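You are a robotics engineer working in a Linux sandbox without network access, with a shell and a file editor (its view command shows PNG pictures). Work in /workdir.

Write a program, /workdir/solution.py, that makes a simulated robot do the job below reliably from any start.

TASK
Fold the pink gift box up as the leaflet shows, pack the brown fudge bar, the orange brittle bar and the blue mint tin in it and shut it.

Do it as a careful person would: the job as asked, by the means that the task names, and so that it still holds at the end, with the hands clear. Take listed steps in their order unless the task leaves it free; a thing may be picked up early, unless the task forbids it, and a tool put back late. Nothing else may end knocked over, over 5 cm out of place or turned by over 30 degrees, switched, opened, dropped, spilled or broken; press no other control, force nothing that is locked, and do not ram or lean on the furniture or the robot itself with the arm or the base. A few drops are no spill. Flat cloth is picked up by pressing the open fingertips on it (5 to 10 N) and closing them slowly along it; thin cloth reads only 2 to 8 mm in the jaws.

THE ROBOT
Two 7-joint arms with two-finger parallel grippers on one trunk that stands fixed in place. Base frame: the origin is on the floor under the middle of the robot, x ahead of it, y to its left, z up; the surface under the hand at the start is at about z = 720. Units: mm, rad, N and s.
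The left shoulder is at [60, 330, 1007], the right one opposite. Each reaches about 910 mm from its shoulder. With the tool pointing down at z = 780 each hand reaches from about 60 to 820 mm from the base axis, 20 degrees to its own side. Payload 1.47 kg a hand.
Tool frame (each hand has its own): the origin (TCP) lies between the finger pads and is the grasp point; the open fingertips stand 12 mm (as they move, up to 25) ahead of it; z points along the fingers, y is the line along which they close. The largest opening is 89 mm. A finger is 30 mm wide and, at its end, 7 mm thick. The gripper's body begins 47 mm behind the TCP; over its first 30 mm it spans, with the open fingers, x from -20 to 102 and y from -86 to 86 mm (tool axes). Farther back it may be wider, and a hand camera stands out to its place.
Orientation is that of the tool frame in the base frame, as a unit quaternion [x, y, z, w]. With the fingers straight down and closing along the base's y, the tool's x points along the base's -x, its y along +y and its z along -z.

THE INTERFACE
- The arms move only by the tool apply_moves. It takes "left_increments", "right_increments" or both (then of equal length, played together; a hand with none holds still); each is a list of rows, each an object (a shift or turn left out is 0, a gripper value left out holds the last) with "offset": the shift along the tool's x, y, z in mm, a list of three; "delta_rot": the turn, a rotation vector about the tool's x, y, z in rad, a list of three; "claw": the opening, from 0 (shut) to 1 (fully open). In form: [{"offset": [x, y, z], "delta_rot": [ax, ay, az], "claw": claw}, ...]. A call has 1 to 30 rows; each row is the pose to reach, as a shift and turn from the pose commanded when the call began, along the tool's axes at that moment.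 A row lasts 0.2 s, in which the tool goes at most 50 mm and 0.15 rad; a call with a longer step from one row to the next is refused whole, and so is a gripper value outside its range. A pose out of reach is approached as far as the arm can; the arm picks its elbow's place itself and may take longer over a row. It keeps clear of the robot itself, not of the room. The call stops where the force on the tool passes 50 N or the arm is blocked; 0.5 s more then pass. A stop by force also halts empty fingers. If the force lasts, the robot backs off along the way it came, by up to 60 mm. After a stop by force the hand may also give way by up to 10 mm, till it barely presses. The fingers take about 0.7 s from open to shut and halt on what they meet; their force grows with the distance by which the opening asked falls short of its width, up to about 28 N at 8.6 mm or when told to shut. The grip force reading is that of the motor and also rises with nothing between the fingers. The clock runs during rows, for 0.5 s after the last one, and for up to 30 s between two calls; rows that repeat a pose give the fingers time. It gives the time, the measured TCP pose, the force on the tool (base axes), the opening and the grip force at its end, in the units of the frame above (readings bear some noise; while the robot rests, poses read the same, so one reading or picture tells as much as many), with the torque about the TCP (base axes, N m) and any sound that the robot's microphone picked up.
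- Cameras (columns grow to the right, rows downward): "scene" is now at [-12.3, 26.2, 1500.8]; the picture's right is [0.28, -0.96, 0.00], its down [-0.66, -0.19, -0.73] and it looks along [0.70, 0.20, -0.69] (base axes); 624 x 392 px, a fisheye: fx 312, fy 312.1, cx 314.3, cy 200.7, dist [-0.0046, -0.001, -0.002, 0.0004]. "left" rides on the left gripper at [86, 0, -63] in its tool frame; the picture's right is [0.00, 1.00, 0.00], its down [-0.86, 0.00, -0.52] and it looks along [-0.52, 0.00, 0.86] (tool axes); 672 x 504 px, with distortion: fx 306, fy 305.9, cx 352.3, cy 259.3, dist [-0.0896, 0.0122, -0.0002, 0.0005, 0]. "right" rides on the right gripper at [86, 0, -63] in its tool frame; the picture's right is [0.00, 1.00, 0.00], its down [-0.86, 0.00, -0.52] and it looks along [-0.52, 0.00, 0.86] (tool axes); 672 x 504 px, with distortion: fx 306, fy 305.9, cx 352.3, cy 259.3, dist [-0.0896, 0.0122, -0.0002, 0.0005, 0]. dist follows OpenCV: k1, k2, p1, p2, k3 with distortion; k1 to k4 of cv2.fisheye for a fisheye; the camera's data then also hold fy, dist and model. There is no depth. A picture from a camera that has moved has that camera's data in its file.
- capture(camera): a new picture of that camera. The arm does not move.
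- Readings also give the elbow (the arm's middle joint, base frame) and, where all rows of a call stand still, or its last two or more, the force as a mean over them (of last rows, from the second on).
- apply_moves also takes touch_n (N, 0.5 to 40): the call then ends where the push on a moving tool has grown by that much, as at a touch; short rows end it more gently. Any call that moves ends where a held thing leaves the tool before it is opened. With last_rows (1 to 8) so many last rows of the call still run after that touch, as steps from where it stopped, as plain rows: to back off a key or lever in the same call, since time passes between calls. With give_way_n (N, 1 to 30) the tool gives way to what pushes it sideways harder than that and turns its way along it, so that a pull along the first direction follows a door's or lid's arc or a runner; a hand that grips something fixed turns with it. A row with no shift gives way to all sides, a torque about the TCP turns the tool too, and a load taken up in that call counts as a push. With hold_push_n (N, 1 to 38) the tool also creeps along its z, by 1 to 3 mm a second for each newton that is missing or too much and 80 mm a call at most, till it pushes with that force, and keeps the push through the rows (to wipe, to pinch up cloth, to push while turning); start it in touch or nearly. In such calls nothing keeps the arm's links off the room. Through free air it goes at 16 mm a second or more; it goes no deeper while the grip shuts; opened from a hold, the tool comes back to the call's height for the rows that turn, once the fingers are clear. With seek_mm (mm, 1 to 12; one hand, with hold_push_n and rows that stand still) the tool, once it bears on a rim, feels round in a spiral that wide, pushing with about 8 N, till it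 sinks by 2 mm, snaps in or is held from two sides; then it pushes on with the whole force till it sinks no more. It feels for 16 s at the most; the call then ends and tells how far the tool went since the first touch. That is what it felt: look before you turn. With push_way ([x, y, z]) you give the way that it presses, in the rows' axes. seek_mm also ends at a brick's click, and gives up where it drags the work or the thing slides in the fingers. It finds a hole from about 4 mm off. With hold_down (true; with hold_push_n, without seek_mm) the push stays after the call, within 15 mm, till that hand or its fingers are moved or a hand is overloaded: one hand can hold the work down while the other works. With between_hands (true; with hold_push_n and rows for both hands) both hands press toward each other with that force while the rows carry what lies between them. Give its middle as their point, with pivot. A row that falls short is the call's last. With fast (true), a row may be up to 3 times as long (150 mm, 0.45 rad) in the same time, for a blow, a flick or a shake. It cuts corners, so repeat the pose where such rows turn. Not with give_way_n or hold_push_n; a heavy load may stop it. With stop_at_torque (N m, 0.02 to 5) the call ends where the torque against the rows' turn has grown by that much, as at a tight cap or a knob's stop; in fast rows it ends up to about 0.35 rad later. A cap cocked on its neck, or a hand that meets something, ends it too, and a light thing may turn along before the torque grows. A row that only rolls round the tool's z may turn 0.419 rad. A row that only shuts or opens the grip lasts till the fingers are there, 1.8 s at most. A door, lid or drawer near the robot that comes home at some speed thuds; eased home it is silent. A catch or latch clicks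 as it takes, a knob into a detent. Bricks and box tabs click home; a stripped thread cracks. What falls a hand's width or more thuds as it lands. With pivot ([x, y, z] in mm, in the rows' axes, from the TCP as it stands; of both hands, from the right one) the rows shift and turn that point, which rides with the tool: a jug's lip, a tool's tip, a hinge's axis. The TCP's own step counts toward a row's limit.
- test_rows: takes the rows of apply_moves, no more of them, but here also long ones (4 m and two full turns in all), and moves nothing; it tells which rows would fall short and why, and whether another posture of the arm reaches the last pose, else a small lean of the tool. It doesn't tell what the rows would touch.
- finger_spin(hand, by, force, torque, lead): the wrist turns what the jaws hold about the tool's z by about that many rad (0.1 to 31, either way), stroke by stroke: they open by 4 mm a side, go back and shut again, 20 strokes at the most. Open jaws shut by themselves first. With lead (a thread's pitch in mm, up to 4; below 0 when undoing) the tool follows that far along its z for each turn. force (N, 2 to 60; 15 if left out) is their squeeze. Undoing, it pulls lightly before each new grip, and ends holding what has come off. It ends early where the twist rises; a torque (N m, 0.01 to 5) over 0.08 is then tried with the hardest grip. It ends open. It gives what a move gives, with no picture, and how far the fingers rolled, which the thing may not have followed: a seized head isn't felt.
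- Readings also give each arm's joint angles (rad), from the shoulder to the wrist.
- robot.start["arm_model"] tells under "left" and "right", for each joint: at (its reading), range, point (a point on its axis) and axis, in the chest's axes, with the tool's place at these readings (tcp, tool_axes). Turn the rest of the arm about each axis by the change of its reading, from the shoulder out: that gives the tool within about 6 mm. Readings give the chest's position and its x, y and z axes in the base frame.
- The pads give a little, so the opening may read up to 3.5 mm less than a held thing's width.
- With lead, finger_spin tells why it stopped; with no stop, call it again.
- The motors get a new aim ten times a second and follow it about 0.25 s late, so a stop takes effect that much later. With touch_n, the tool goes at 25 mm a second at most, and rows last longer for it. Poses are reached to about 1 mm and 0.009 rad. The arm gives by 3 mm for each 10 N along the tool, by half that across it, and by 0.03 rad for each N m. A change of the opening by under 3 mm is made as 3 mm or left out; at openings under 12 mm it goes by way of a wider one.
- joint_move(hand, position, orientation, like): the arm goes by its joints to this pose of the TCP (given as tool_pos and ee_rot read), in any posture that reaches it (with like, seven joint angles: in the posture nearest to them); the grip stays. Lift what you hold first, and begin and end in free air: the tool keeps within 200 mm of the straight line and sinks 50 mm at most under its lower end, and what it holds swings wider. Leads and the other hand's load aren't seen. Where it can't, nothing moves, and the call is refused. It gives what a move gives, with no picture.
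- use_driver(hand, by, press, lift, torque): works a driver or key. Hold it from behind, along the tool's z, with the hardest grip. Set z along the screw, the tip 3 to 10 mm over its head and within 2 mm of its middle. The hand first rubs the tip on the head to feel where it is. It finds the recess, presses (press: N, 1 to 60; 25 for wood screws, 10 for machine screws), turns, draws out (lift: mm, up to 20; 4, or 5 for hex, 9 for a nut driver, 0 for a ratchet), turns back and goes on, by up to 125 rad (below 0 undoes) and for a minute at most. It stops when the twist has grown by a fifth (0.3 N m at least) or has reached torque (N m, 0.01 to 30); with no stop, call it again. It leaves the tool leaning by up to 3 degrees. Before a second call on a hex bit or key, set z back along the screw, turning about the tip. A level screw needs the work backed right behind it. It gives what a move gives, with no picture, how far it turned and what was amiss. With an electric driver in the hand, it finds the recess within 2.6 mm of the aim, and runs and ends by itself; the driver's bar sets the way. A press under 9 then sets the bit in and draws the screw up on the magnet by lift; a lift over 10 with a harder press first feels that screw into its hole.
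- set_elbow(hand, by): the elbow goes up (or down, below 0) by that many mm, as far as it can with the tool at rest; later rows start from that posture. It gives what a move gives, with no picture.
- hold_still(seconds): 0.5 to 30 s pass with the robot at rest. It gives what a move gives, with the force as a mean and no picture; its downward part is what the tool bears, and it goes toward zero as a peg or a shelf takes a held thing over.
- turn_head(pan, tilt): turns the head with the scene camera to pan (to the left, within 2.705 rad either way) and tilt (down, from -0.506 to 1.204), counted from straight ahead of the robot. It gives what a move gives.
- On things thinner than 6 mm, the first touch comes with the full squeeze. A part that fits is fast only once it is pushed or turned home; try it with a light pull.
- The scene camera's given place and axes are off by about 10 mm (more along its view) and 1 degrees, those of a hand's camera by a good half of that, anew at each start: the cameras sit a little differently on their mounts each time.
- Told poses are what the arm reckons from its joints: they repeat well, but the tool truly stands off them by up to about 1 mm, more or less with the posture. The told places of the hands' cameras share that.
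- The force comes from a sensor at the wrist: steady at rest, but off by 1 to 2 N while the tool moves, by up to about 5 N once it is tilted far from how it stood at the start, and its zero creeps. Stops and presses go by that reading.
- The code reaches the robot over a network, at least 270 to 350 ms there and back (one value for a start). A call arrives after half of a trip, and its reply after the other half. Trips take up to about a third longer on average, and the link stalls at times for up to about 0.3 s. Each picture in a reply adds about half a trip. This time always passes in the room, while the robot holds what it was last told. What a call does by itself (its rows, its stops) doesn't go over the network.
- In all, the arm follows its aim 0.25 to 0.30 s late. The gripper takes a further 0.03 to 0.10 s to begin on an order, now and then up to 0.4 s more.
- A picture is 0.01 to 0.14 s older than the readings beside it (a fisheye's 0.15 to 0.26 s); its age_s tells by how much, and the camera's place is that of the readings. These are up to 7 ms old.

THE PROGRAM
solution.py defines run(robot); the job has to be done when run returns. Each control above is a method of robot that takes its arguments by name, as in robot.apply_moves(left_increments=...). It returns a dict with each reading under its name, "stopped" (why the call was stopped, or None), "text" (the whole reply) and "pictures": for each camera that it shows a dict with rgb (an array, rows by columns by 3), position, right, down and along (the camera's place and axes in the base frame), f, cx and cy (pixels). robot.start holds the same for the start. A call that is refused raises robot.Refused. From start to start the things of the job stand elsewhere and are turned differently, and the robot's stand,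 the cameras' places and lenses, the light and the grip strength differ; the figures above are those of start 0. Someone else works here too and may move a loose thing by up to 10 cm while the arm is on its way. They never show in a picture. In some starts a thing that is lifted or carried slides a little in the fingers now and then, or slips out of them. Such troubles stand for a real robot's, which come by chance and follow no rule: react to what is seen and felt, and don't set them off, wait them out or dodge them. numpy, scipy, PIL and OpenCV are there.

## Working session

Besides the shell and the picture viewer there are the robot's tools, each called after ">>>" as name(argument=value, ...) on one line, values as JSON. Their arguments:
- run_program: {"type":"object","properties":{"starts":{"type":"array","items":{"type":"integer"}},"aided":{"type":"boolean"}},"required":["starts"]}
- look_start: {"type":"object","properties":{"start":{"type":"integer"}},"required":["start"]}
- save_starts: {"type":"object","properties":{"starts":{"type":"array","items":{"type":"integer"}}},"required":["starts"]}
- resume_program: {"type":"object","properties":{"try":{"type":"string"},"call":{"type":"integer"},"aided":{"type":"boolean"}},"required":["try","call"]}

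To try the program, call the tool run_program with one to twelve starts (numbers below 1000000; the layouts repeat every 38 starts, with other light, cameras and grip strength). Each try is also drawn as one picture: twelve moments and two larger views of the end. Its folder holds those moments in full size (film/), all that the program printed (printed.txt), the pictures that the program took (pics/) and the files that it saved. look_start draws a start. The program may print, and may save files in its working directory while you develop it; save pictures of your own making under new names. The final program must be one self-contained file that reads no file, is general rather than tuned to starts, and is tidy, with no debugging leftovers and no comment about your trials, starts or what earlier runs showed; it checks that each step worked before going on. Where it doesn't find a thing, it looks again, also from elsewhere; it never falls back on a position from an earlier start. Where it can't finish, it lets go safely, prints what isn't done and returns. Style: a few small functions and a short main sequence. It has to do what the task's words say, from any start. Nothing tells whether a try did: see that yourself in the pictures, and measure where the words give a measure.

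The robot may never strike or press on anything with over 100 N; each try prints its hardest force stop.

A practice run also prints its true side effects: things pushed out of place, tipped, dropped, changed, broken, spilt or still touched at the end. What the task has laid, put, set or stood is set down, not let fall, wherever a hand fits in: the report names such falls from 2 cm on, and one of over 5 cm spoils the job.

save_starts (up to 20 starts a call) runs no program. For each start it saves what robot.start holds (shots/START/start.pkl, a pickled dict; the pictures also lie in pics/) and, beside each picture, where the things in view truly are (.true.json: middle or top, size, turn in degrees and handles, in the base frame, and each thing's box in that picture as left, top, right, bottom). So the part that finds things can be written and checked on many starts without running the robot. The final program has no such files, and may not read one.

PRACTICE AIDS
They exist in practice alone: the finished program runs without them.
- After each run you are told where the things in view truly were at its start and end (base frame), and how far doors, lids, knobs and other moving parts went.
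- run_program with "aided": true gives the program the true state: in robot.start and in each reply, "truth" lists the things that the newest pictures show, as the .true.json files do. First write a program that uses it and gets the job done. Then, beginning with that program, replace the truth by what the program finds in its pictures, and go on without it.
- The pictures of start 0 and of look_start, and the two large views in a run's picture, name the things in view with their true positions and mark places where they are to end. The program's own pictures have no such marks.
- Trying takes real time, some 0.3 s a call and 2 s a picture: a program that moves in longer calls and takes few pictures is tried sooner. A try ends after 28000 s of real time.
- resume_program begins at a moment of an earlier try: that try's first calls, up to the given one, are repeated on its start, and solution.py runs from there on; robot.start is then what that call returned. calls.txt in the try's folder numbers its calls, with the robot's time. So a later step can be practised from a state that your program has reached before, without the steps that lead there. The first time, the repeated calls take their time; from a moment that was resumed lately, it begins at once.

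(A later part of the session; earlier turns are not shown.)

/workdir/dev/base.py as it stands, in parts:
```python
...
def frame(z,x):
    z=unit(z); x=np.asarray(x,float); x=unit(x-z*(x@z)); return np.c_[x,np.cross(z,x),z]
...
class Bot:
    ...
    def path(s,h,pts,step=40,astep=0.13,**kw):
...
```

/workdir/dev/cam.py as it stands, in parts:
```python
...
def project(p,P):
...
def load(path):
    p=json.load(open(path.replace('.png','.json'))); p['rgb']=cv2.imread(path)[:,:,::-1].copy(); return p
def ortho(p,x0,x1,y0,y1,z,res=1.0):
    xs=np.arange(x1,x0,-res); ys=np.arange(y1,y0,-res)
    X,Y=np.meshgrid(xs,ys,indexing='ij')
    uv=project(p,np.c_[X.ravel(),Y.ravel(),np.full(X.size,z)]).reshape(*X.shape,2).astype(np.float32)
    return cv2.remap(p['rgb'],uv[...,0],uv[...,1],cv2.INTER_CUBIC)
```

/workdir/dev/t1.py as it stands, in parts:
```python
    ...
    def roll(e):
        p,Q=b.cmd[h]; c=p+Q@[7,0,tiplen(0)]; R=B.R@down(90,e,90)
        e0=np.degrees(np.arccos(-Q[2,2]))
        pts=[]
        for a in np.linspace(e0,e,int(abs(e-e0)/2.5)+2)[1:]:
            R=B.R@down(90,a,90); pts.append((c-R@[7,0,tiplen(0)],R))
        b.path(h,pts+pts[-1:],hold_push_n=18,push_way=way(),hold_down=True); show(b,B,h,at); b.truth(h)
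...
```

View /workdir/pics/m.png

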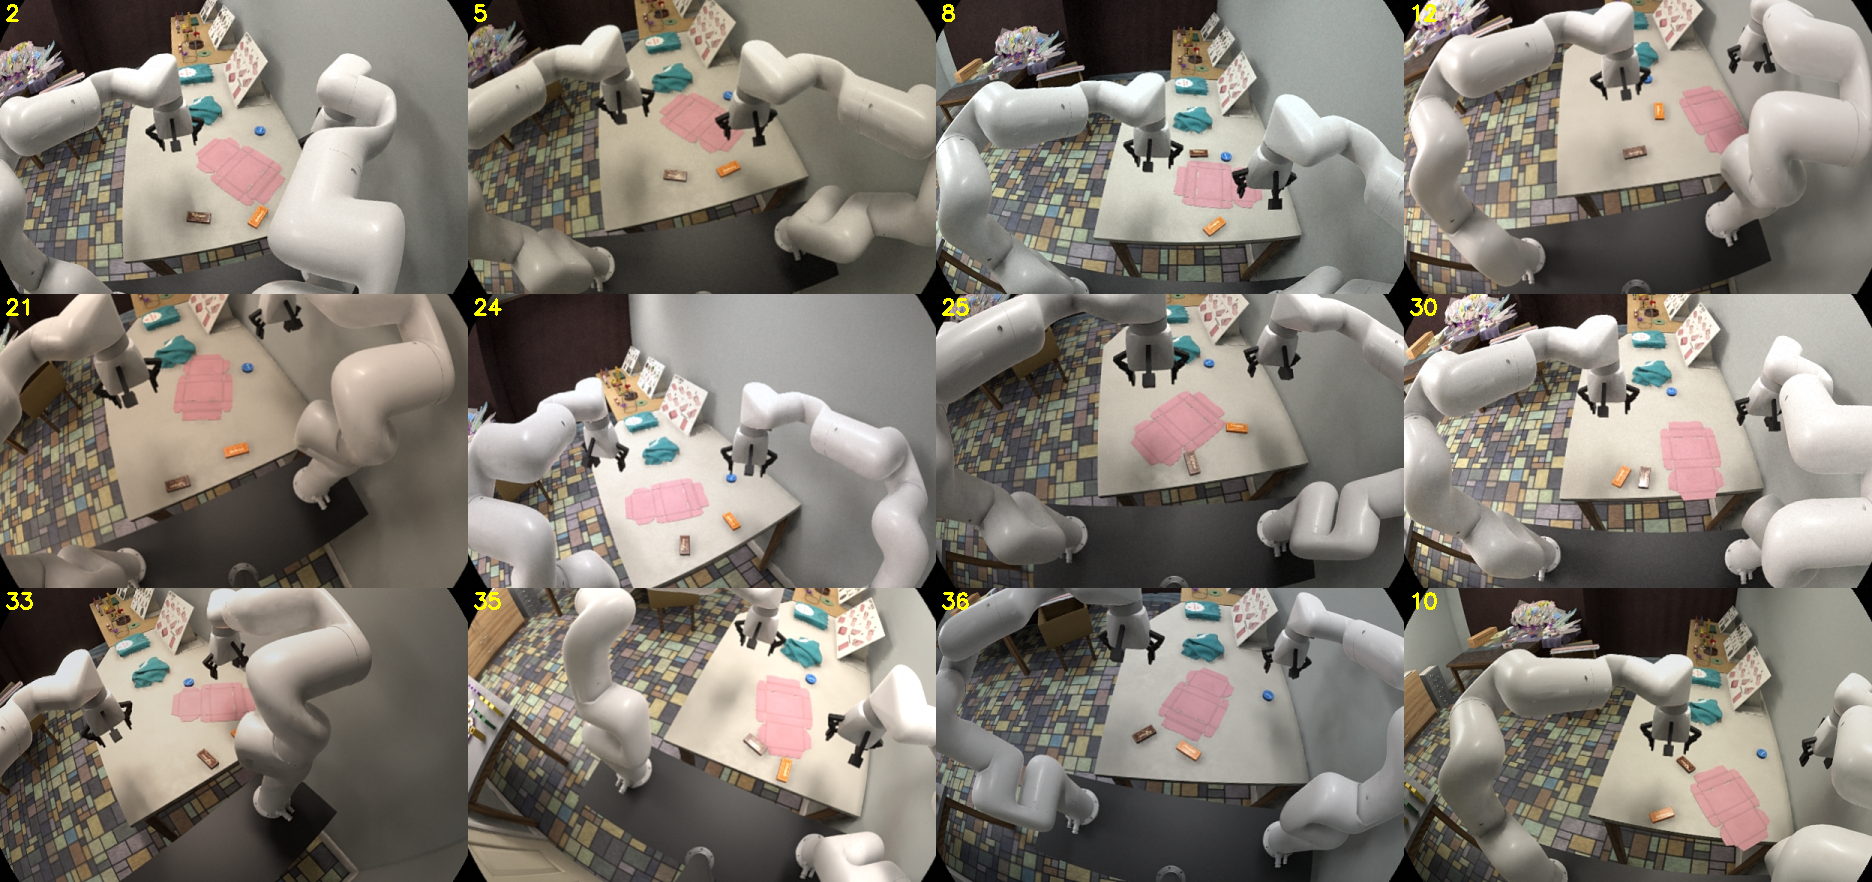

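```bash
cd /workdir; df -h . | tail -1; cat > dev/stats.py <<'EOF'
import sys; sys.path.insert(0,'dev')
from cam import *
tiles={'fudge':[],'brittle':[],'tin':[]}; st={k:[] for k in list(tiles)+['box']}
for s in range(38):
    T={}
    for c in ('scene','left','right'):
        for t in json.load(open(f'shots/{s}/pics/000_{c}.true.json'))['things']: T[t['name']]=t
    for c in ('scene','left','right'):
        p=load(f'shots/{s}/pics/000_{c}.png'); im=p['rgb'].astype(np.float32)
        v=im.min(2); w=np.median(im[v>np.percentile(v,70)],0); p['rgb']=np.clip(im/w*200,0,255).astype(np.uint8)
        for k,n in (('fudge','brown fudge bar'),('brittle','orange brittle bar'),('tin','blue mint tin'),('box','pink gift box')):
            if n not in T: continue
            x,y,z=T[n]['centre']; uv=project(p,[x,y,z])[0]
            if not(30<uv[0]<im.shape[1]-30 and 30<uv[1]<(380 if c!='scene' else 370)) or (np.array([x,y,z])-p['position'])@p['along']<50: continue
            o=ortho(p,x-64,x+64,y-64,y+64,728,1.6)
            if k in tiles: tiles[k].append(o[:80,:80])
            if k=='box': st[k].append(np.median(o[25:55,25:55].reshape(-1,3),0))
a=np.array(st['box']); r=(a[:,0]-a[:,1])/(a[:,0]+a[:,1]); print(np.round(np.sort(r),2)); print(np.round(np.sort((a[:,2]-a[:,1])/(a[:,0]-a[:,1]+1e-3))[r>.08],2))
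L=tiles['fudge'][:80]+tiles['brittle'][:40]+tiles['tin'][:40]
while len(L)%20: L.append(L[0]*0)
cv2.imwrite('pics/m.png',np.vstack([np.hstack(L[i:i+20]) for i in range(0,len(L),20)])[:,:,::-1])
EOF
python3 dev/stats.py
```

```text
/dev/vda        252G  1.6G   80G   2% /
[0.02 0.05 0.05 0.06 0.07 0.07 0.07 0.08 0.08 0.09 0.09 0.09 0.09 0.1
 0.1  0.1  0.1  0.1  0.11 0.11 0.11 0.11 0.11 0.11 0.11 0.11 0.12 0.12
 0.12 0.12 0.12 0.12 0.12 0.12 0.12 0.12 0.12 0.12 0.12 0.12 0.12 0.12
 0.12 0.12 0.12 0.12 0.12 0.12 0.12 0.12 0.12 0.13 0.13 0.13 0.13 0.13
 0.13 0.13 0.13 0.13 0.13 0.13 0.13 0.13 0.13 0.13 0.13 0.13 0.13 0.13
 0.13 0.13 0.13 0.13 0.13 0.13 0.13 0.14 0.14 0.14 0.14 0.14 0.14 0.14
 0.14 0.14 0.14 0.14 0.14 0.14 0.14 0.14 0.14 0.14 0.14 0.14 0.14 0.14
 0.14 0.14 0.14 0.14 0.14 0.14 0.14 0.14 0.14 0.14 0.14 0.14 0.15 0.15
 0.15]
[0.24 0.27 0.27 0.29 0.29 0.3  0.3  0.31 0.31 0.31 0.31 0.31 0.33 0.33
 0.33 0.33 0.33 0.33 0.33 0.33 0.33 0.33 0.34 0.34 0.34 0.34 0.35 0.35
 0.35 0.35 0.35 0.35 0.35 0.35 0.35 0.35 0.35 0.35 0.35 0.35 0.35 0.35
 0.35 0.35 0.35 0.35 0.35 0.35 0.35 0.35 0.35 0.36 0.36 0.36 0.36 0.36
 0.36 0.36 0.36 0.37 0.37 0.37 0.37 0.37 0.37 0.37 0.37 0.37 0.37 0.37
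 0.38 0.39 0.39 0.39 0.39 0.39 0.39 0.39 0.39 0.39 0.4  0.4  0.4  0.4
 0.41 0.41 0.41 0.42 0.42 0.42 0.43 0.43 0.43 0.46 0.46 0.49 0.52 0.54
 0.56 0.59 0.59 0.62 0.64 0.67 1.71]
```

View /workdir/pics/m.png

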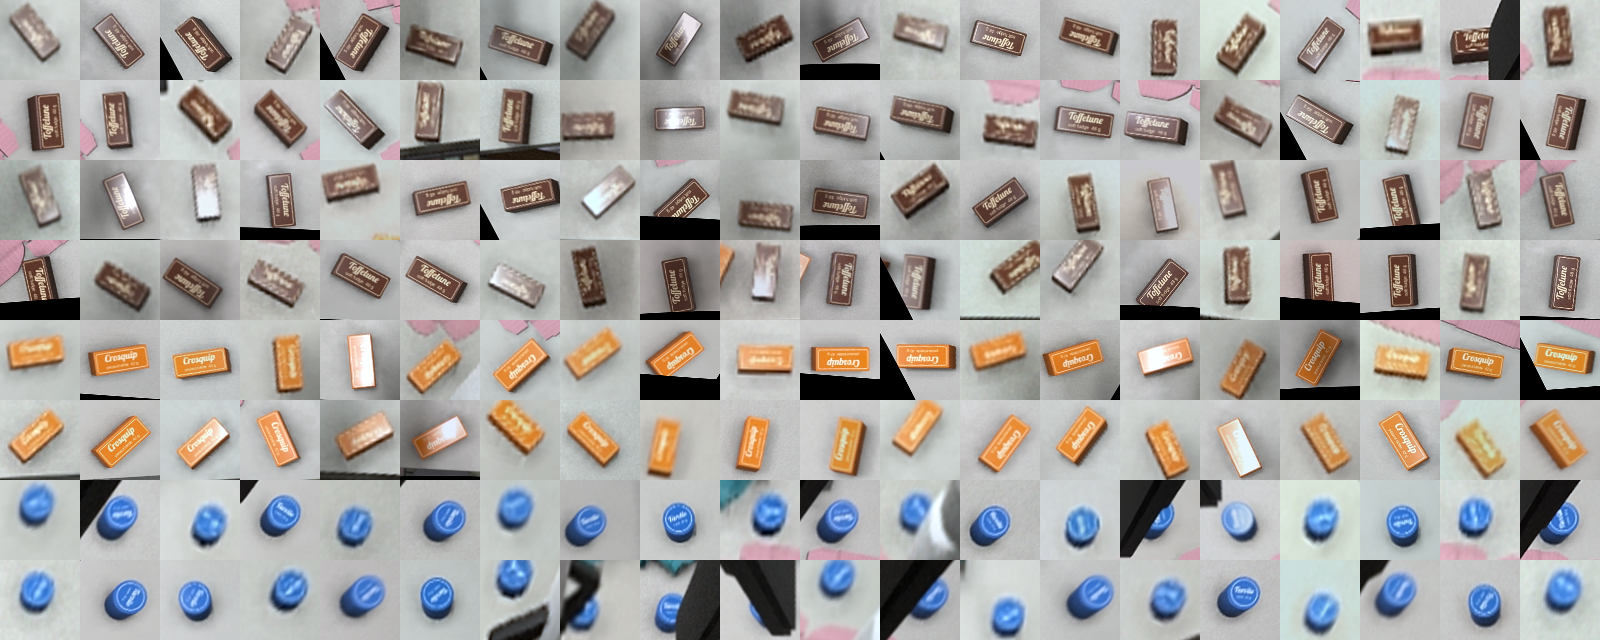

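```bash
cd /workdir
cat > dev/p1.py <<'EOF'
"""Fold the gift box from its flat blank, pack the sweets in it and shut it.

Lengths are in mm and angles in degrees. Box axes: origin under the middle of the base,
y toward the lid, x toward the side nearest the robot, z up.
"""
import cv2
import numpy as np
from scipy.ndimage import map_coordinates
from scipy.signal import fftconvolve
from scipy.spatial.transform import Rotation

TABLE_Z = 720.0
CARD = 3.0
UP = np.array([0.0, 0.0, 1.0])


class Failed(Exception):
    """A step did not work."""


# ---------------------------------------------------------------- geometry

def sin(a):
    return np.sin(np.radians(a))


def cos(a):
    return np.cos(np.radians(a))


def unit(v):
    return v / np.linalg.norm(v, axis=-1, keepdims=True)


def heading(a):
    return np.array([cos(a), sin(a), 0.0])


def azimuth(v):
    return np.degrees(np.arctan2(v[1], v[0]))


def wrap(a, period=360):
    return (a + period / 2) % period - period / 2


def turn(axis, a):
    k = np.cross(np.eye(3), axis)
    return np.eye(3) + sin(a) * k + (1 - cos(a)) * k @ k


# ---------------------------------------------------------------- the box

def panel(parent, hinge, out, *rows):
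    """A panel from rows of (distance from its hinge, from, to), the last two across the panel."""
    hinge = np.array([*hinge, CARD / 2])
    along = heading(out)
    across = np.abs(heading(out + 90))
    corners = np.array([hinge + d * along + w * across for d, *ends in rows for w in ends])
    corners = corners[np.argsort(azimuth((corners - corners.mean(0)).T))]
    normals = unit(np.cross(np.roll(corners, -1, 0) - corners, UP))
    return dict(parent=parent, hinge=hinge, out=out, length=rows[-1][0], corners=corners, normals=normals)


def blank_panels():
    """All panels of the flat blank, each after the one that it hangs on."""
    panels = {
        "base": panel(None, (0, -56.6), 90, (0, -81.5, 81.5), (113.2, -81.5, 81.5)),
        "front": panel("base", (0, -56.6), 270, (0, -82, 82), (39, -82, 82)),
        "top": panel("front", (0, -95.6), 270, (0, -78, 78), (6.8, -78, 78)),
        "inner": panel("top", (0, -102.4), 270, (0, -77, 77), (37.1, -77, 77)),
        "back": panel("base", (0, 56.7), 90, (0, -82, 82), (39, -82, 82)),
        "lid": panel("back", (0, 95.7), 90, (0, -77, 77), (102.9, -77, 77)),
        "flap": panel("lid", (0, 198.6), 90, (0, -72, 72), (30.4, -61, 61)),
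    }
    for side, s in (("near", 1), ("far", -1)):
        out = 90 - 90 * s
        panels[side + " side"] = panel("base", (81.5 * s, 0), out, (0, -54, 54), (39.5, -54, 54))
        panels[side + " wing"] = panel("lid", (77 * s, 0), out, (0, 103, 190), (32, 115, 180))
        panels[side + " tab"] = panel("inner", (0, -139.5), 270, (0, 30 * s, 61 * s), (2.5, 30 * s, 61 * s))
        panels[side + " front ear"] = panel(
            side + " side", (0, -53.2), 270, (0, 83.5 * s, 119 * s), (49.3, 83.5 * s, 119 * s))
        panels[side + " back ear"] = panel(
            side + " side", (0, 53.2), 90, (0, 83.5 * s, 119 * s), (45.8, 83.5 * s, 119 * s))
    return panels


PANELS = blank_panels()


class Box:
    """Where the box lies and how far each panel is folded."""

    def __init__(self, x, y, yaw, angles=()):
        self.origin = np.array([x, y, TABLE_Z])
        self.yaw = yaw
        self.angles = {**dict.fromkeys(PANELS, 0.0), **dict(angles)}
        self.mirror = 1 if cos(yaw) < 0 else -1
        self.axes = turn(UP, yaw) * [self.mirror, 1, 1]

    def changed(self, shift=(0, 0, 0), angles=()):
        return Box(*np.add([*self.origin[:2], self.yaw], shift), {**self.angles, **dict(angles)})

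    def to_base(self, points):
        return self.origin + np.asarray(points, float) @ self.axes.T

    def to_box(self, points):
        return (points - self.origin) @ self.axes

    def placements(self):
        """For each panel, the rotation and shift that take it from the flat blank to the base frame."""
        placed = {None: (self.axes, self.origin)}
        for name, p in PANELS.items():
            rot, shift = placed[p["parent"]]
            fold = turn(heading(p["out"] - 90), self.angles[name]) if self.angles[name] else np.eye(3)
            placed[name] = rot @ fold, shift + rot @ (p["hinge"] - fold @ p["hinge"])
        del placed[None]
        return placed

    def outlines(self):
        return [PANELS[name]["corners"] @ rot.T + shift for name, (rot, shift) in self.placements().items()]

    def faces_seen(self, eye, rays):
        """For each ray the index of the panel whose pink face it meets first, else -1."""
        nearest = np.full(len(rays), np.inf)
        seen = np.full(len(rays), -1)
        for index, (name, (rot, shift)) in enumerate(self.placements().items()):
            p = PANELS[name]
            normals = np.vstack([UP, -UP, p["normals"]])
            room = np.r_[CARD, 0, (p["normals"] * p["corners"]).sum(1)] - normals @ rot.T @ (eye - shift)
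            rate = rays @ rot @ normals.T + 1e-12
            enter = np.where(rate < 0, room / rate, -np.inf)
            leave = np.where(rate > 0, room / rate, np.inf).min(1)
            hit = enter.max(1) < np.minimum(leave, nearest)
            nearest[hit] = enter.max(1)[hit]
            seen[hit] = np.where(enter.argmax(1) < 2, index, -1)[hit]
        return seen

EOF
cat > dev/p2.py <<'EOF'

# ---------------------------------------------------------------- pictures

MOUNT_DOUBT = {"scene": [10, 10, 10, 1, 1, 1], "left": [5, 5, 5, 0.5, 0.5, 0.5], "right": [5, 5, 5, 0.5, 0.5, 0.5]}


def grid(middle, half, cell, z):
    """A square of points on a level plane; rows run along x, columns along y."""
    steps = np.arange(-half, half + cell / 2, cell)
    x, y = np.meshgrid(middle[0] + steps, middle[1] + steps, indexing="ij")
    return np.dstack([x, y, np.full_like(x, z)])


CELL = 5.0
AREA = grid((600, -50), 750, CELL, TABLE_Z)[50:-50]


def blur(image, sigma):
    return cv2.GaussianBlur(np.float32(image), (0, 0), sigma)


def ramp(value, low, high):
    return np.clip((value - low) / (high - low), 0, 1)


def peak(image):
    return np.unravel_index(np.argmax(image), image.shape)


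def colour_match(rgb, colour):
    """From 0 to 1, how well pixels (with the table as white) have that colour."""
    r, g, b = np.moveaxis(rgb, -1, 0)
    warm = (r - b) / (r + b + 0.05)
    if colour == "pink":
        return ramp(np.minimum(r - g, r - g + 3 * (b - g)) / (r + g + 0.1), 0.02, 0.11)
    if colour == "orange":
        return ramp(warm, 0.2, 0.45) * ramp((g - b) / (r + 0.05), 0.12, 0.25)
    if colour == "brown":
        return ramp(warm, 0.04, 0.16) * ramp(g - b, -0.02, 0.005) * ramp(r - b, 0.42, 0.3) * ramp(b, 0.75, 0.5)
    return ramp(-warm, 0.1, 0.35) * ramp((b - g) / (b + g + 0.05), 0.08, 0.16)


class View:
    """One picture, its colours set against the table's, with its camera's place and lens."""

    def __init__(self, camera, picture, mount):
        self.camera, self.picture = camera, picture
        self.set_mount(mount)
        self.rgb = blur(picture["rgb"], 0.7)
        table = self.colours_at(grid((560, -60), 280, 10.0, TABLE_Z)).reshape(-1, 3)
        self.rgb /= np.median(table[table[:, 1] >= 0.6 * np.percentile(table[:, 1], 98)], 0) + 1e-3
        self.pink = colour_match(self.rgb, "pink")

    def set_mount(self, mount):
        """Correct the told place of the camera by a shift and a turn in its own axes."""
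        u, _, v = np.linalg.svd([self.picture[k] for k in ("right", "down", "along")])
        self.mount = mount
        self.eye = self.picture["position"] + mount[:3] @ u @ v
        self.axes = Rotation.from_rotvec(mount[3:], degrees=True).as_matrix() @ u @ v

    def project(self, points):
        p, d = self.picture, self.picture["dist"]
        x, y, z = np.moveaxis((points - self.eye) @ self.axes.T, -1, 0)
        r = np.hypot(x, y) + 1e-9
        if p["model"] == "fisheye":
            t = np.arctan2(r, z)
            k = t / r * (1 + d[0] * t**2 + d[1] * t**4 + d[2] * t**6 + d[3] * t**8)
            x, y = x * k, y * k
        else:
            x, y, r = (v / np.maximum(z, r / 3) for v in (x, y, r))
            k = 1 + d[0] * r**2 + d[1] * r**4 + d[4] * r**6 + 2 * (d[2] * y + d[3] * x)
            x, y = x * k + d[3] * r**2, y * k + d[2] * r**2
        return np.stack([x * p["f"] + p["cx"], y * p["fy"] + p["cy"]], -1)

    def colours_at(self, points):
        return cv2.remap(self.rgb, np.float32(self.project(points)), None, cv2.INTER_LINEAR)

    def pink_at(self, pixels):
        return map_coordinates(self.pink, [pixels[..., 1], pixels[..., 0]], order=1, mode="nearest")


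# ---------------------------------------------------------------- finding the box

def rim_samples():
    """Points along the rims of all panels: the panel's index, the point and the way out of the panel."""
    samples = []
    for index, p in enumerate(PANELS.values()):
        for a, b, normal in zip(p["corners"], np.roll(p["corners"], -1, 0), p["normals"]):
            count = int(np.linalg.norm(b - a) / 4)
            samples += [(index, a + (b - a) * i / count, normal) for i in range(1, count)]
    return [np.array(column) for column in zip(*samples)]


RIMS = rim_samples()


def place_points(box, index, flat):
    rots, shifts = map(np.array, zip(*box.placements().values()))
    return np.einsum("nij,nj->ni", rots[index], flat) + shifts[index]


def pink_borders(view, box, names):
    """Where pink should end in the view: panel index, flat point, pixel, way out in the picture, mm a pixel."""
    chosen = np.array([name in names for name in PANELS])[RIMS[0]]
    index, flat, out = (column[chosen] for column in RIMS)
    rots, shifts = (np.array(column)[index] for column in zip(*box.placements().values()))
    points, out = np.einsum("nij,nj->ni", rots, flat) + shifts, np.einsum("nij,nj->ni", rots, out)
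    face = np.sign(((view.eye - points) * rots[:, :, 2]).sum(1, keepdims=True)) * CARD / 2
    points, flat = points + face * rots[:, :, 2], flat + face * UP
    rays, along = points - view.eye, np.cross(out, rots[:, :, 2])
    size = np.linalg.norm(rays, axis=1) / view.picture["f"]
    aside = unit(np.cross(rays, along)) * size[:, None]
    aside *= np.sign((aside * out).sum(1, keepdims=True))
    pixels = view.project(points)
    way = unit(view.project(points + along) - pixels + 1e-9)[:, ::-1] * [1, -1]
    way *= np.sign((way * (view.project(points + aside) - pixels)).sum(1, keepdims=True))
    inside, outside = np.split(box.faces_seen(view.eye, np.vstack([rays - 2.5 * aside, rays + 2 * aside])), 2)
    shown = (inside == index) & (outside < 0) & ((pixels > 5) & (pixels < np.array(view.pink.shape[::-1]) - 6)).all(1)
    return [column[shown] for column in (index, flat, pixels, way, size)]


def border_offsets(view, pixels, way, reach):
    """How many pixels away pink really ends, and whether it does so within reach."""
    steps = np.arange(-np.ceil(reach.max(initial=0)) - 2, np.ceil(reach.max(initial=0)) + 2.1, 0.5)
    profile = view.pink_at(pixels[:, None] + steps[:, None] * way[:, None])
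    fall = profile[:, :-6] - profile[:, 6:]
    steps = steps[3:-3]
    best = np.argmax(fall * (1 - 0.5 * (steps / reach[:, None]) ** 2), 1)
    height = fall[np.arange(len(best)), best]
    weight = np.maximum(fall - 0.6 * height[:, None], 0) * (np.abs(steps - steps[best, None]) < 2.1) + 1e-9
    return weight @ steps / weight.sum(1), height > 0.35


def fit_step(views, box, names, hinges, reach, calibrate):
    """One robust least-squares step for the box's pose, some hinges and, if asked, the cameras' mounts."""
    own = 3 + len(hinges)
    cameras = sorted({view.camera for view in views}) if calibrate else []
    mounts = np.ravel([next(v.mount for v in views if v.camera == c) for c in cameras])
    doubt = np.r_[np.full(own, 3.0), np.ravel([MOUNT_DOUBT[c] for c in cameras])]
    rows, misses = [np.diag(1 / doubt)], [np.r_[np.zeros(own), -mounts] / doubt]

    def moved(step):
        return box.changed(step[:3], {name: box.angles[name] + d for name, d in zip(hinges, step[3:])})

    nudged = [moved(0.01 * step) for step in np.eye(own)]
    for view in views:
        index, flat, pixels, way, size = pink_borders(view, box, names)
        within = np.maximum(reach / size, 2)
        offset, found = border_offsets(view, pixels, way, within)
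        slope = np.zeros((len(index), len(doubt)))
        for k, other in enumerate(nudged):
            slope[:, k] = ((view.project(place_points(other, index, flat)) - pixels) * way).sum(1) / 0.01
        if calibrate:
            mount, points = view.mount, place_points(box, index, flat)
            for k, step in enumerate(np.eye(6), own + 6 * cameras.index(view.camera)):
                view.set_mount(mount + 0.01 * step)
                slope[:, k] = ((view.project(points) - pixels) * way).sum(1) / 0.01
            view.set_mount(mount)
        weight = found / np.hypot(within, 3 * offset)
        rows.append(slope * weight[:, None])
        misses.append(offset * weight)
    step = np.linalg.lstsq(np.vstack(rows), np.concatenate(misses), rcond=None)[0]
    for view in views if calibrate else []:
        view.set_mount(view.mount + step[own:].reshape(-1, 6)[cameras.index(view.camera)])
    return moved(step)


def fit_box(views, box, names, hinges=(), reaches=(12, 8, 5, 3, 2), calibrate=False):
    for reach in reaches:
        box = fit_step(views, box, names, hinges, reach, calibrate)
    return box


def support(views, box, names):
    """How many of the expected borders of these panels the views show, and how many are expected."""
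    shown = expected = 0
    for view in views:
        _, _, pixels, way, _ = pink_borders(view, box, names)
        shown += np.maximum(view.pink_at(pixels - 2.5 * way) - view.pink_at(pixels + 2 * way), 0).sum()
        expected += len(pixels)
    return shown, expected


def footprint(box, eye=None):
    """The box's outline on the table's grid, round its origin, from above or as seen from eye."""
    mask = np.zeros((121, 121), np.uint8)
    for corners in box.outlines():
        if eye is not None:
            corners = eye + (corners - eye) * (TABLE_Z - eye[2]) / (corners[:, 2:] - eye[2])
        cv2.fillConvexPoly(mask, np.int32(np.round((corners - box.origin)[:, 1::-1] / CELL + 60)), 1)
    return mask


def search_box(view, box, yaws):
    """The rough pose, anywhere on the table, at which the box's outline best covers the pink."""
    pink = colour_match(view.colours_at(AREA), "pink")
    poses = []
    for yaw in yaws:
        mask = footprint(box.changed((0, 0, yaw - box.yaw)), view.eye)
        pattern = 2.0 * mask - cv2.dilate(mask, np.ones((9, 9)))
        score = cv2.filter2D(pink, -1, pattern, borderType=cv2.BORDER_CONSTANT) / mask.sum()
        poses.append((score.max(), *AREA[peak(score)][:2], yaw))
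    return Box(*max(poses)[1:], box.angles)

EOF
cat > dev/off.py <<'EOF'
import pickle,json,time,sys
exec(open('/workdir/dev/p1.py').read()+open('/workdir/dev/p2.py').read())
np.set_printoptions(precision=1,suppress=True,linewidth=200)
def shot(s):
    st=pickle.load(open(f'/workdir/shots/{s}/start.pkl','rb')); T={}
    for c in ('scene','left','right'):
        for t in json.load(open(f'/workdir/shots/{s}/pics/000_{c}.true.json'))['things']: T[t['name']]=t
    return st,[View(c,st['pictures'][c],np.zeros(6)) for c in ('scene','left','right')],T
EOF
cat > dev/tv1.py <<'EOF'
exec(open('/workdir/dev/off.py').read())
acc=0;n=0;res={}
for s in range(38):
    st,V,T=shot(s); t0=time.time()
    b=search_box(V[0],Box(500,0,0),range(0,360,4)); t1=time.time()
    b=fit_box(V,b,PANELS,reaches=(30,30,20,12,8,5,3,2,2),calibrate=True)
    t=T['pink gift box']; sup=[support([v],b,PANELS) for v in V]
    print(s,b.origin[:2]-t['centre'][:2],round(wrap(b.yaw-t['yaw']),1),np.array(sup).ravel().round(),'%.1f %.1f'%(t1-t0,time.time()-t1))
    for v in V[1:]:
        i,f,p,w,sz=pink_borders(v,b,PANELS); o,ok=border_offsets(v,p,w,np.maximum(4/sz,2))
        x,y=np.meshgrid(np.arange(-135,135.1,.25),np.arange(-155,240,.25),indexing='ij'); P=b.to_base(np.dstack([x,y,x*0+3]))
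        im=v.colours_at(P); wt=(im[...,0]>.6)*(np.linalg.norm(P-v.eye,axis=2)<470); wt=cv2.erode(np.float32(wt),np.ones((31,31))) if 0 else (blur(wt,6)>.8)*1.
        acc=acc+im*wt[...,None]; n=n+wt
acc=acc+acc[::-1]; n=n+n[::-1]; im=(acc/np.maximum(n,1)[...,None])[540:]; np.save('/tmp/avg.npy',im)
im=np.uint8(np.clip(im*190,0,255))[:,:,::-1].copy()
for p in PANELS.values(): cv2.polylines(im,[np.int32((p['corners'][:,1::-1]+[155,0])*4*16)],True,(255,0,0),1,cv2.LINE_AA,4)
cv2.imwrite('/workdir/pics/m.png',im)
EOF
python3 dev/tv1.py
```

```text
0 [4.  1.7] 0.0 [201. 288. 187. 290. 202. 290.] 0.3 0.3
1 [ 4.1 -0.3] 0.3 [160. 285. 149. 289. 163. 291.] 0.3 0.3
2 [-2.  -5.1] -0.6 [203. 286. 189. 291. 181. 288.] 0.3 0.3
3 [7.9 1.2] 0.1 [187. 286. 183. 291. 224. 292.] 0.3 0.3
4 [ 3.9 -2.4] -0.5 [256. 286. 138. 170. 232. 291.] 0.3 0.3
5 [10.6 -6.6] 0.5 [173. 286. 209. 289. 200. 289.] 0.3 0.3
6 [7.8 3.6] 0.4 [133. 284. 187. 277. 189. 291.] 0.3 0.3
7 [ 6.1 -2.2] -0.3 [123. 285. 144. 289.  75. 245.] 0.3 0.3
8 [4.  1.6] 0.8 [166. 286. 205. 283. 200. 290.] 0.3 0.3
9 [-1.8  2.3] 0.1 [247. 288. 176. 227. 190. 228.] 0.3 0.3
10 [-0.7  0.7] -0.2 [257. 286. 161. 208. 243. 291.] 0.3 0.3
11 [9. 4.] -0.2 [194. 281. 114. 186. 196. 288.] 0.3 0.3
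12 [-8.2 16.6] 0.6 [205. 287.  95. 166.  51. 282.] 0.3 0.3
13 [ 6.7 -0.7] 0.0 [155. 288. 236. 289. 218. 291.] 0.3 0.3
14 [-2.1 -3.5] -0.7 [251. 288. 125. 246. 211. 290.] 0.3 0.3
15 [ 6.  -9.4] 0.5 [132. 286. 123. 266. 172. 292.] 0.3 0.3
16 [-1.9  0.6] -0.3 [112. 283. 167. 290. 175. 289.] 0.3 0.3
17 [3.1 2.4] 0.9 [190. 283. 210. 271. 212. 291.] 0.3 0.3
18 [ 5.3 -6.4] -0.6 [155. 280. 142. 289. 176. 290.] 0.3 0.3
19 [ 6.6 -1.2] 0.5 [213. 286. 189. 230. 247. 290.] 0.3 0.3
20 [ 1.8 -3.5] 0.4 [185. 279. 184. 283. 164. 210.] 0.3 0.3
21 [-8.7 -3. ] -0.6 [242. 279. 192. 288. 210. 289.] 0.3 0.3
22 [ 7.6 -2. ] 0.3 [211. 287. 211. 289. 208. 291.] 0.3 0.3
23 [-2.8 -4.6] -0.4 [150. 286. 128. 291. 211. 288.] 0.3 0.3
24 [11.1  1.1] -0.2 [222. 288. 231. 290.  99. 222.] 0.3 0.3
25 [-2.   3.8] 0.3 [251. 286. 237. 291. 199. 241.] 0.3 0.3
26 [-1.   2.7] -0.2 [152. 276. 174. 291. 140. 291.] 0.3 0.3
27 [8.1 3.4] 0.3 [201. 289. 171. 290. 224. 284.] 0.3 0.3
28 [ 7.8 -0.2] -0.2 [199. 286. 157. 291. 169. 281.] 0.3 0.3
29 [-1.3 -3. ] -0.2 [110. 285. 104. 291. 177. 288.] 0.3 0.3
30 [ 0.2 -3.6] -0.2 [238. 288. 213. 272. 234. 290.] 0.3 0.3
31 [ 7.  -8.9] 0.0 [132. 286.  72. 290.  46. 163.] 0.3 0.3
32 [20.1 -1.2] 0.1 [161. 286.  33. 286. 134. 263.] 0.3 0.3
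33 [1.8 1. ] 0.2 [222. 288. 104. 166. 236. 282.] 0.3 0.3
34 [0.8 0.3] -0.0 [223. 288. 224. 290. 163. 238.] 0.3 0.3
35 [-0.3  2.6] -0.5 [153. 286.  93. 198. 204. 293.] 0.3 0.3
36 [-0.7 -0.8] -0.1 [251. 281. 214. 290. 140. 215.] 0.3 0.3
37 [ 2.3 -4.3] 0.4 [226. 286. 192. 291. 206. 292.] 0.3 0.3
```

View /workdir/pics/m.png

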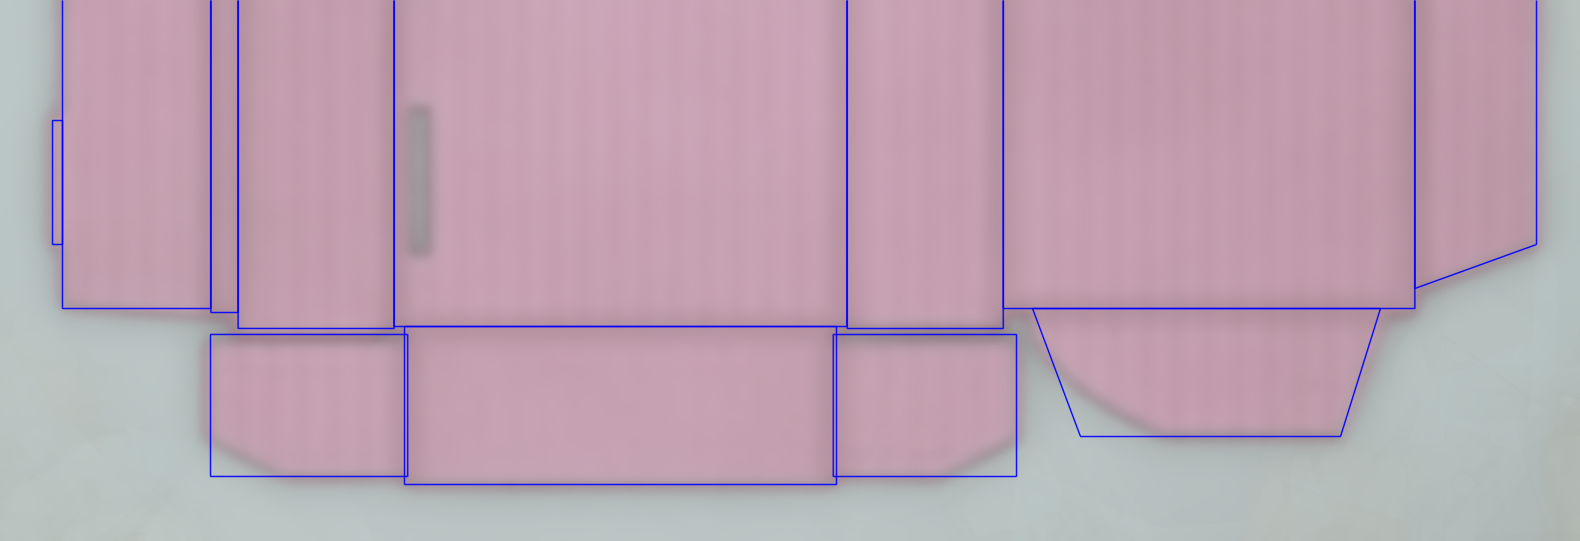

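```bash
cd /workdir; python3 - <<'EOF'
s=open('dev/p1.py').read()
s=s.replace('''panels[side + " wing"] = panel("lid", (77 * s, 0), out, (0, 103, 190), (32, 115, 180))''','''panels[side + " wing"] = panel(
            "lid", (77 * s, 0), out, (0, 101, 191), (10, 104, 188), (22, 116, 184), (32, 136, 180))''')
s=s.replace('''(0, 83.5 * s, 119 * s), (49.3, 83.5 * s, 119 * s))''','''*ear, (50, 84.5 * s, 109.5 * s))''')
s=s.replace('''(0, 83.5 * s, 119 * s), (45.8, 83.5 * s, 119 * s))''','''*ear, (47, 84.5 * s, 109.5 * s))''')
s=s.replace('''        out = 90 - 90 * s
''','''        out = 90 - 90 * s
        ear = (0, 84.5 * s, 119 * s), (30, 84.5 * s, 119 * s)
''')
open('dev/p1.py','w').write(s)
s=open('dev/tv1.py').read()
s=s.replace("    print(s,b","    res[s]=np.r_[b.origin[:2]-t['centre'][:2],wrap(b.yaw-t['yaw'])]\n    if 0: print(s,b")
s=s.replace("        x,y=np.mesh","        E.append(np.c_[i,np.abs(f[:,0]),f[:,1],o*sz][ok&(sz<1.6)])\n        x,y=np.mesh").replace("res={}","res={};E=[]")
s+='''
r=np.array(list(res.values())); print(r.mean(0),r.std(0),np.abs(r).max(0))
E=np.vstack(E)
for k,(nm,p) in enumerate(PANELS.items()):
    if 'far' in nm: continue
    for a,b_,nr in zip(p['corners'],np.roll(p['corners'],-1,0),p['normals']):
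        ks=[k]+([list(PANELS).index(nm.replace('near','far'))] if 'near' in nm else [])
        m=np.isin(E[:,0],ks)&(np.abs((E[:,1:3]-a[:2])@nr[:2])<.05)
        if m.sum()>15: print(nm,a[:2],b_[:2],m.sum(),round(np.median(E[m,3]),2))
'''
s=s.replace("im=np.uint8(np.clip(im*190,0,255))","im=im+1.5*(im-blur(im,6)); im=np.uint8(np.clip((im-.6)*500,0,255))")
open('dev/tv1.py','w').write(s)
EOF
python3 dev/tv1.py
```

```text
[ 3.  -0.4  0. ] [5.1 4.3 0.4] [16.5 17.2  0.9]
inner [ -77.  -139.5] [  77.  -139.5] 1375 0.17
inner [  77.  -139.5] [  77.  -102.4] 637 0.49
back [82.  56.7] [82.  95.7] 38 -0.14
back [82.  95.7] [-82.   95.7] 19 1.24
lid [77.  95.7] [ 77.  198.6] 171 1.79
lid [ 77.  198.6] [-77.  198.6] 61 1.92
flap [ 72.  198.6] [ 61. 229.] 416 0.24
flap [ 61. 229.] [-61. 229.] 909 0.14
near side [121. -54.] [121.  54.] 1910 -0.09
near wing [ 77. 101.] [ 87. 104.] 79 -0.77
near wing [ 87. 104.] [ 99. 116.] 215 -0.83
near wing [ 99. 116.] [109. 136.] 270 -0.69
near wing [109. 136.] [109. 180.] 606 -0.5
near wing [109. 180.] [ 99. 184.] 55 -0.55
near wing [ 99. 184.] [ 87. 188.] 120 -0.13
near wing [ 87. 188.] [ 77. 191.] 62 0.61
near front ear [ 84.5 -83.2] [  84.5 -103.2] 91 -1.4
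near front ear [  84.5 -103.2] [ 109.5 -103.2] 386 -0.03
near front ear [ 109.5 -103.2] [119.  -83.2] 289 -0.1
near front ear [119.  -83.2] [119.  -53.2] 441 0.04
near front ear [ 84.5 -53.2] [ 84.5 -83.2] 91 -1.4
near back ear [119.   53.2] [119.   83.2] 471 -0.06
near back ear [119.   83.2] [109.5 100.2] 222 -1.28
near back ear [109.5 100.2] [ 84.5 100.2] 366 -1.23
near back ear [ 84.5 100.2] [84.5 83.2] 95 -1.73
near back ear [84.5 83.2] [84.5 53.2] 95 -1.73
```

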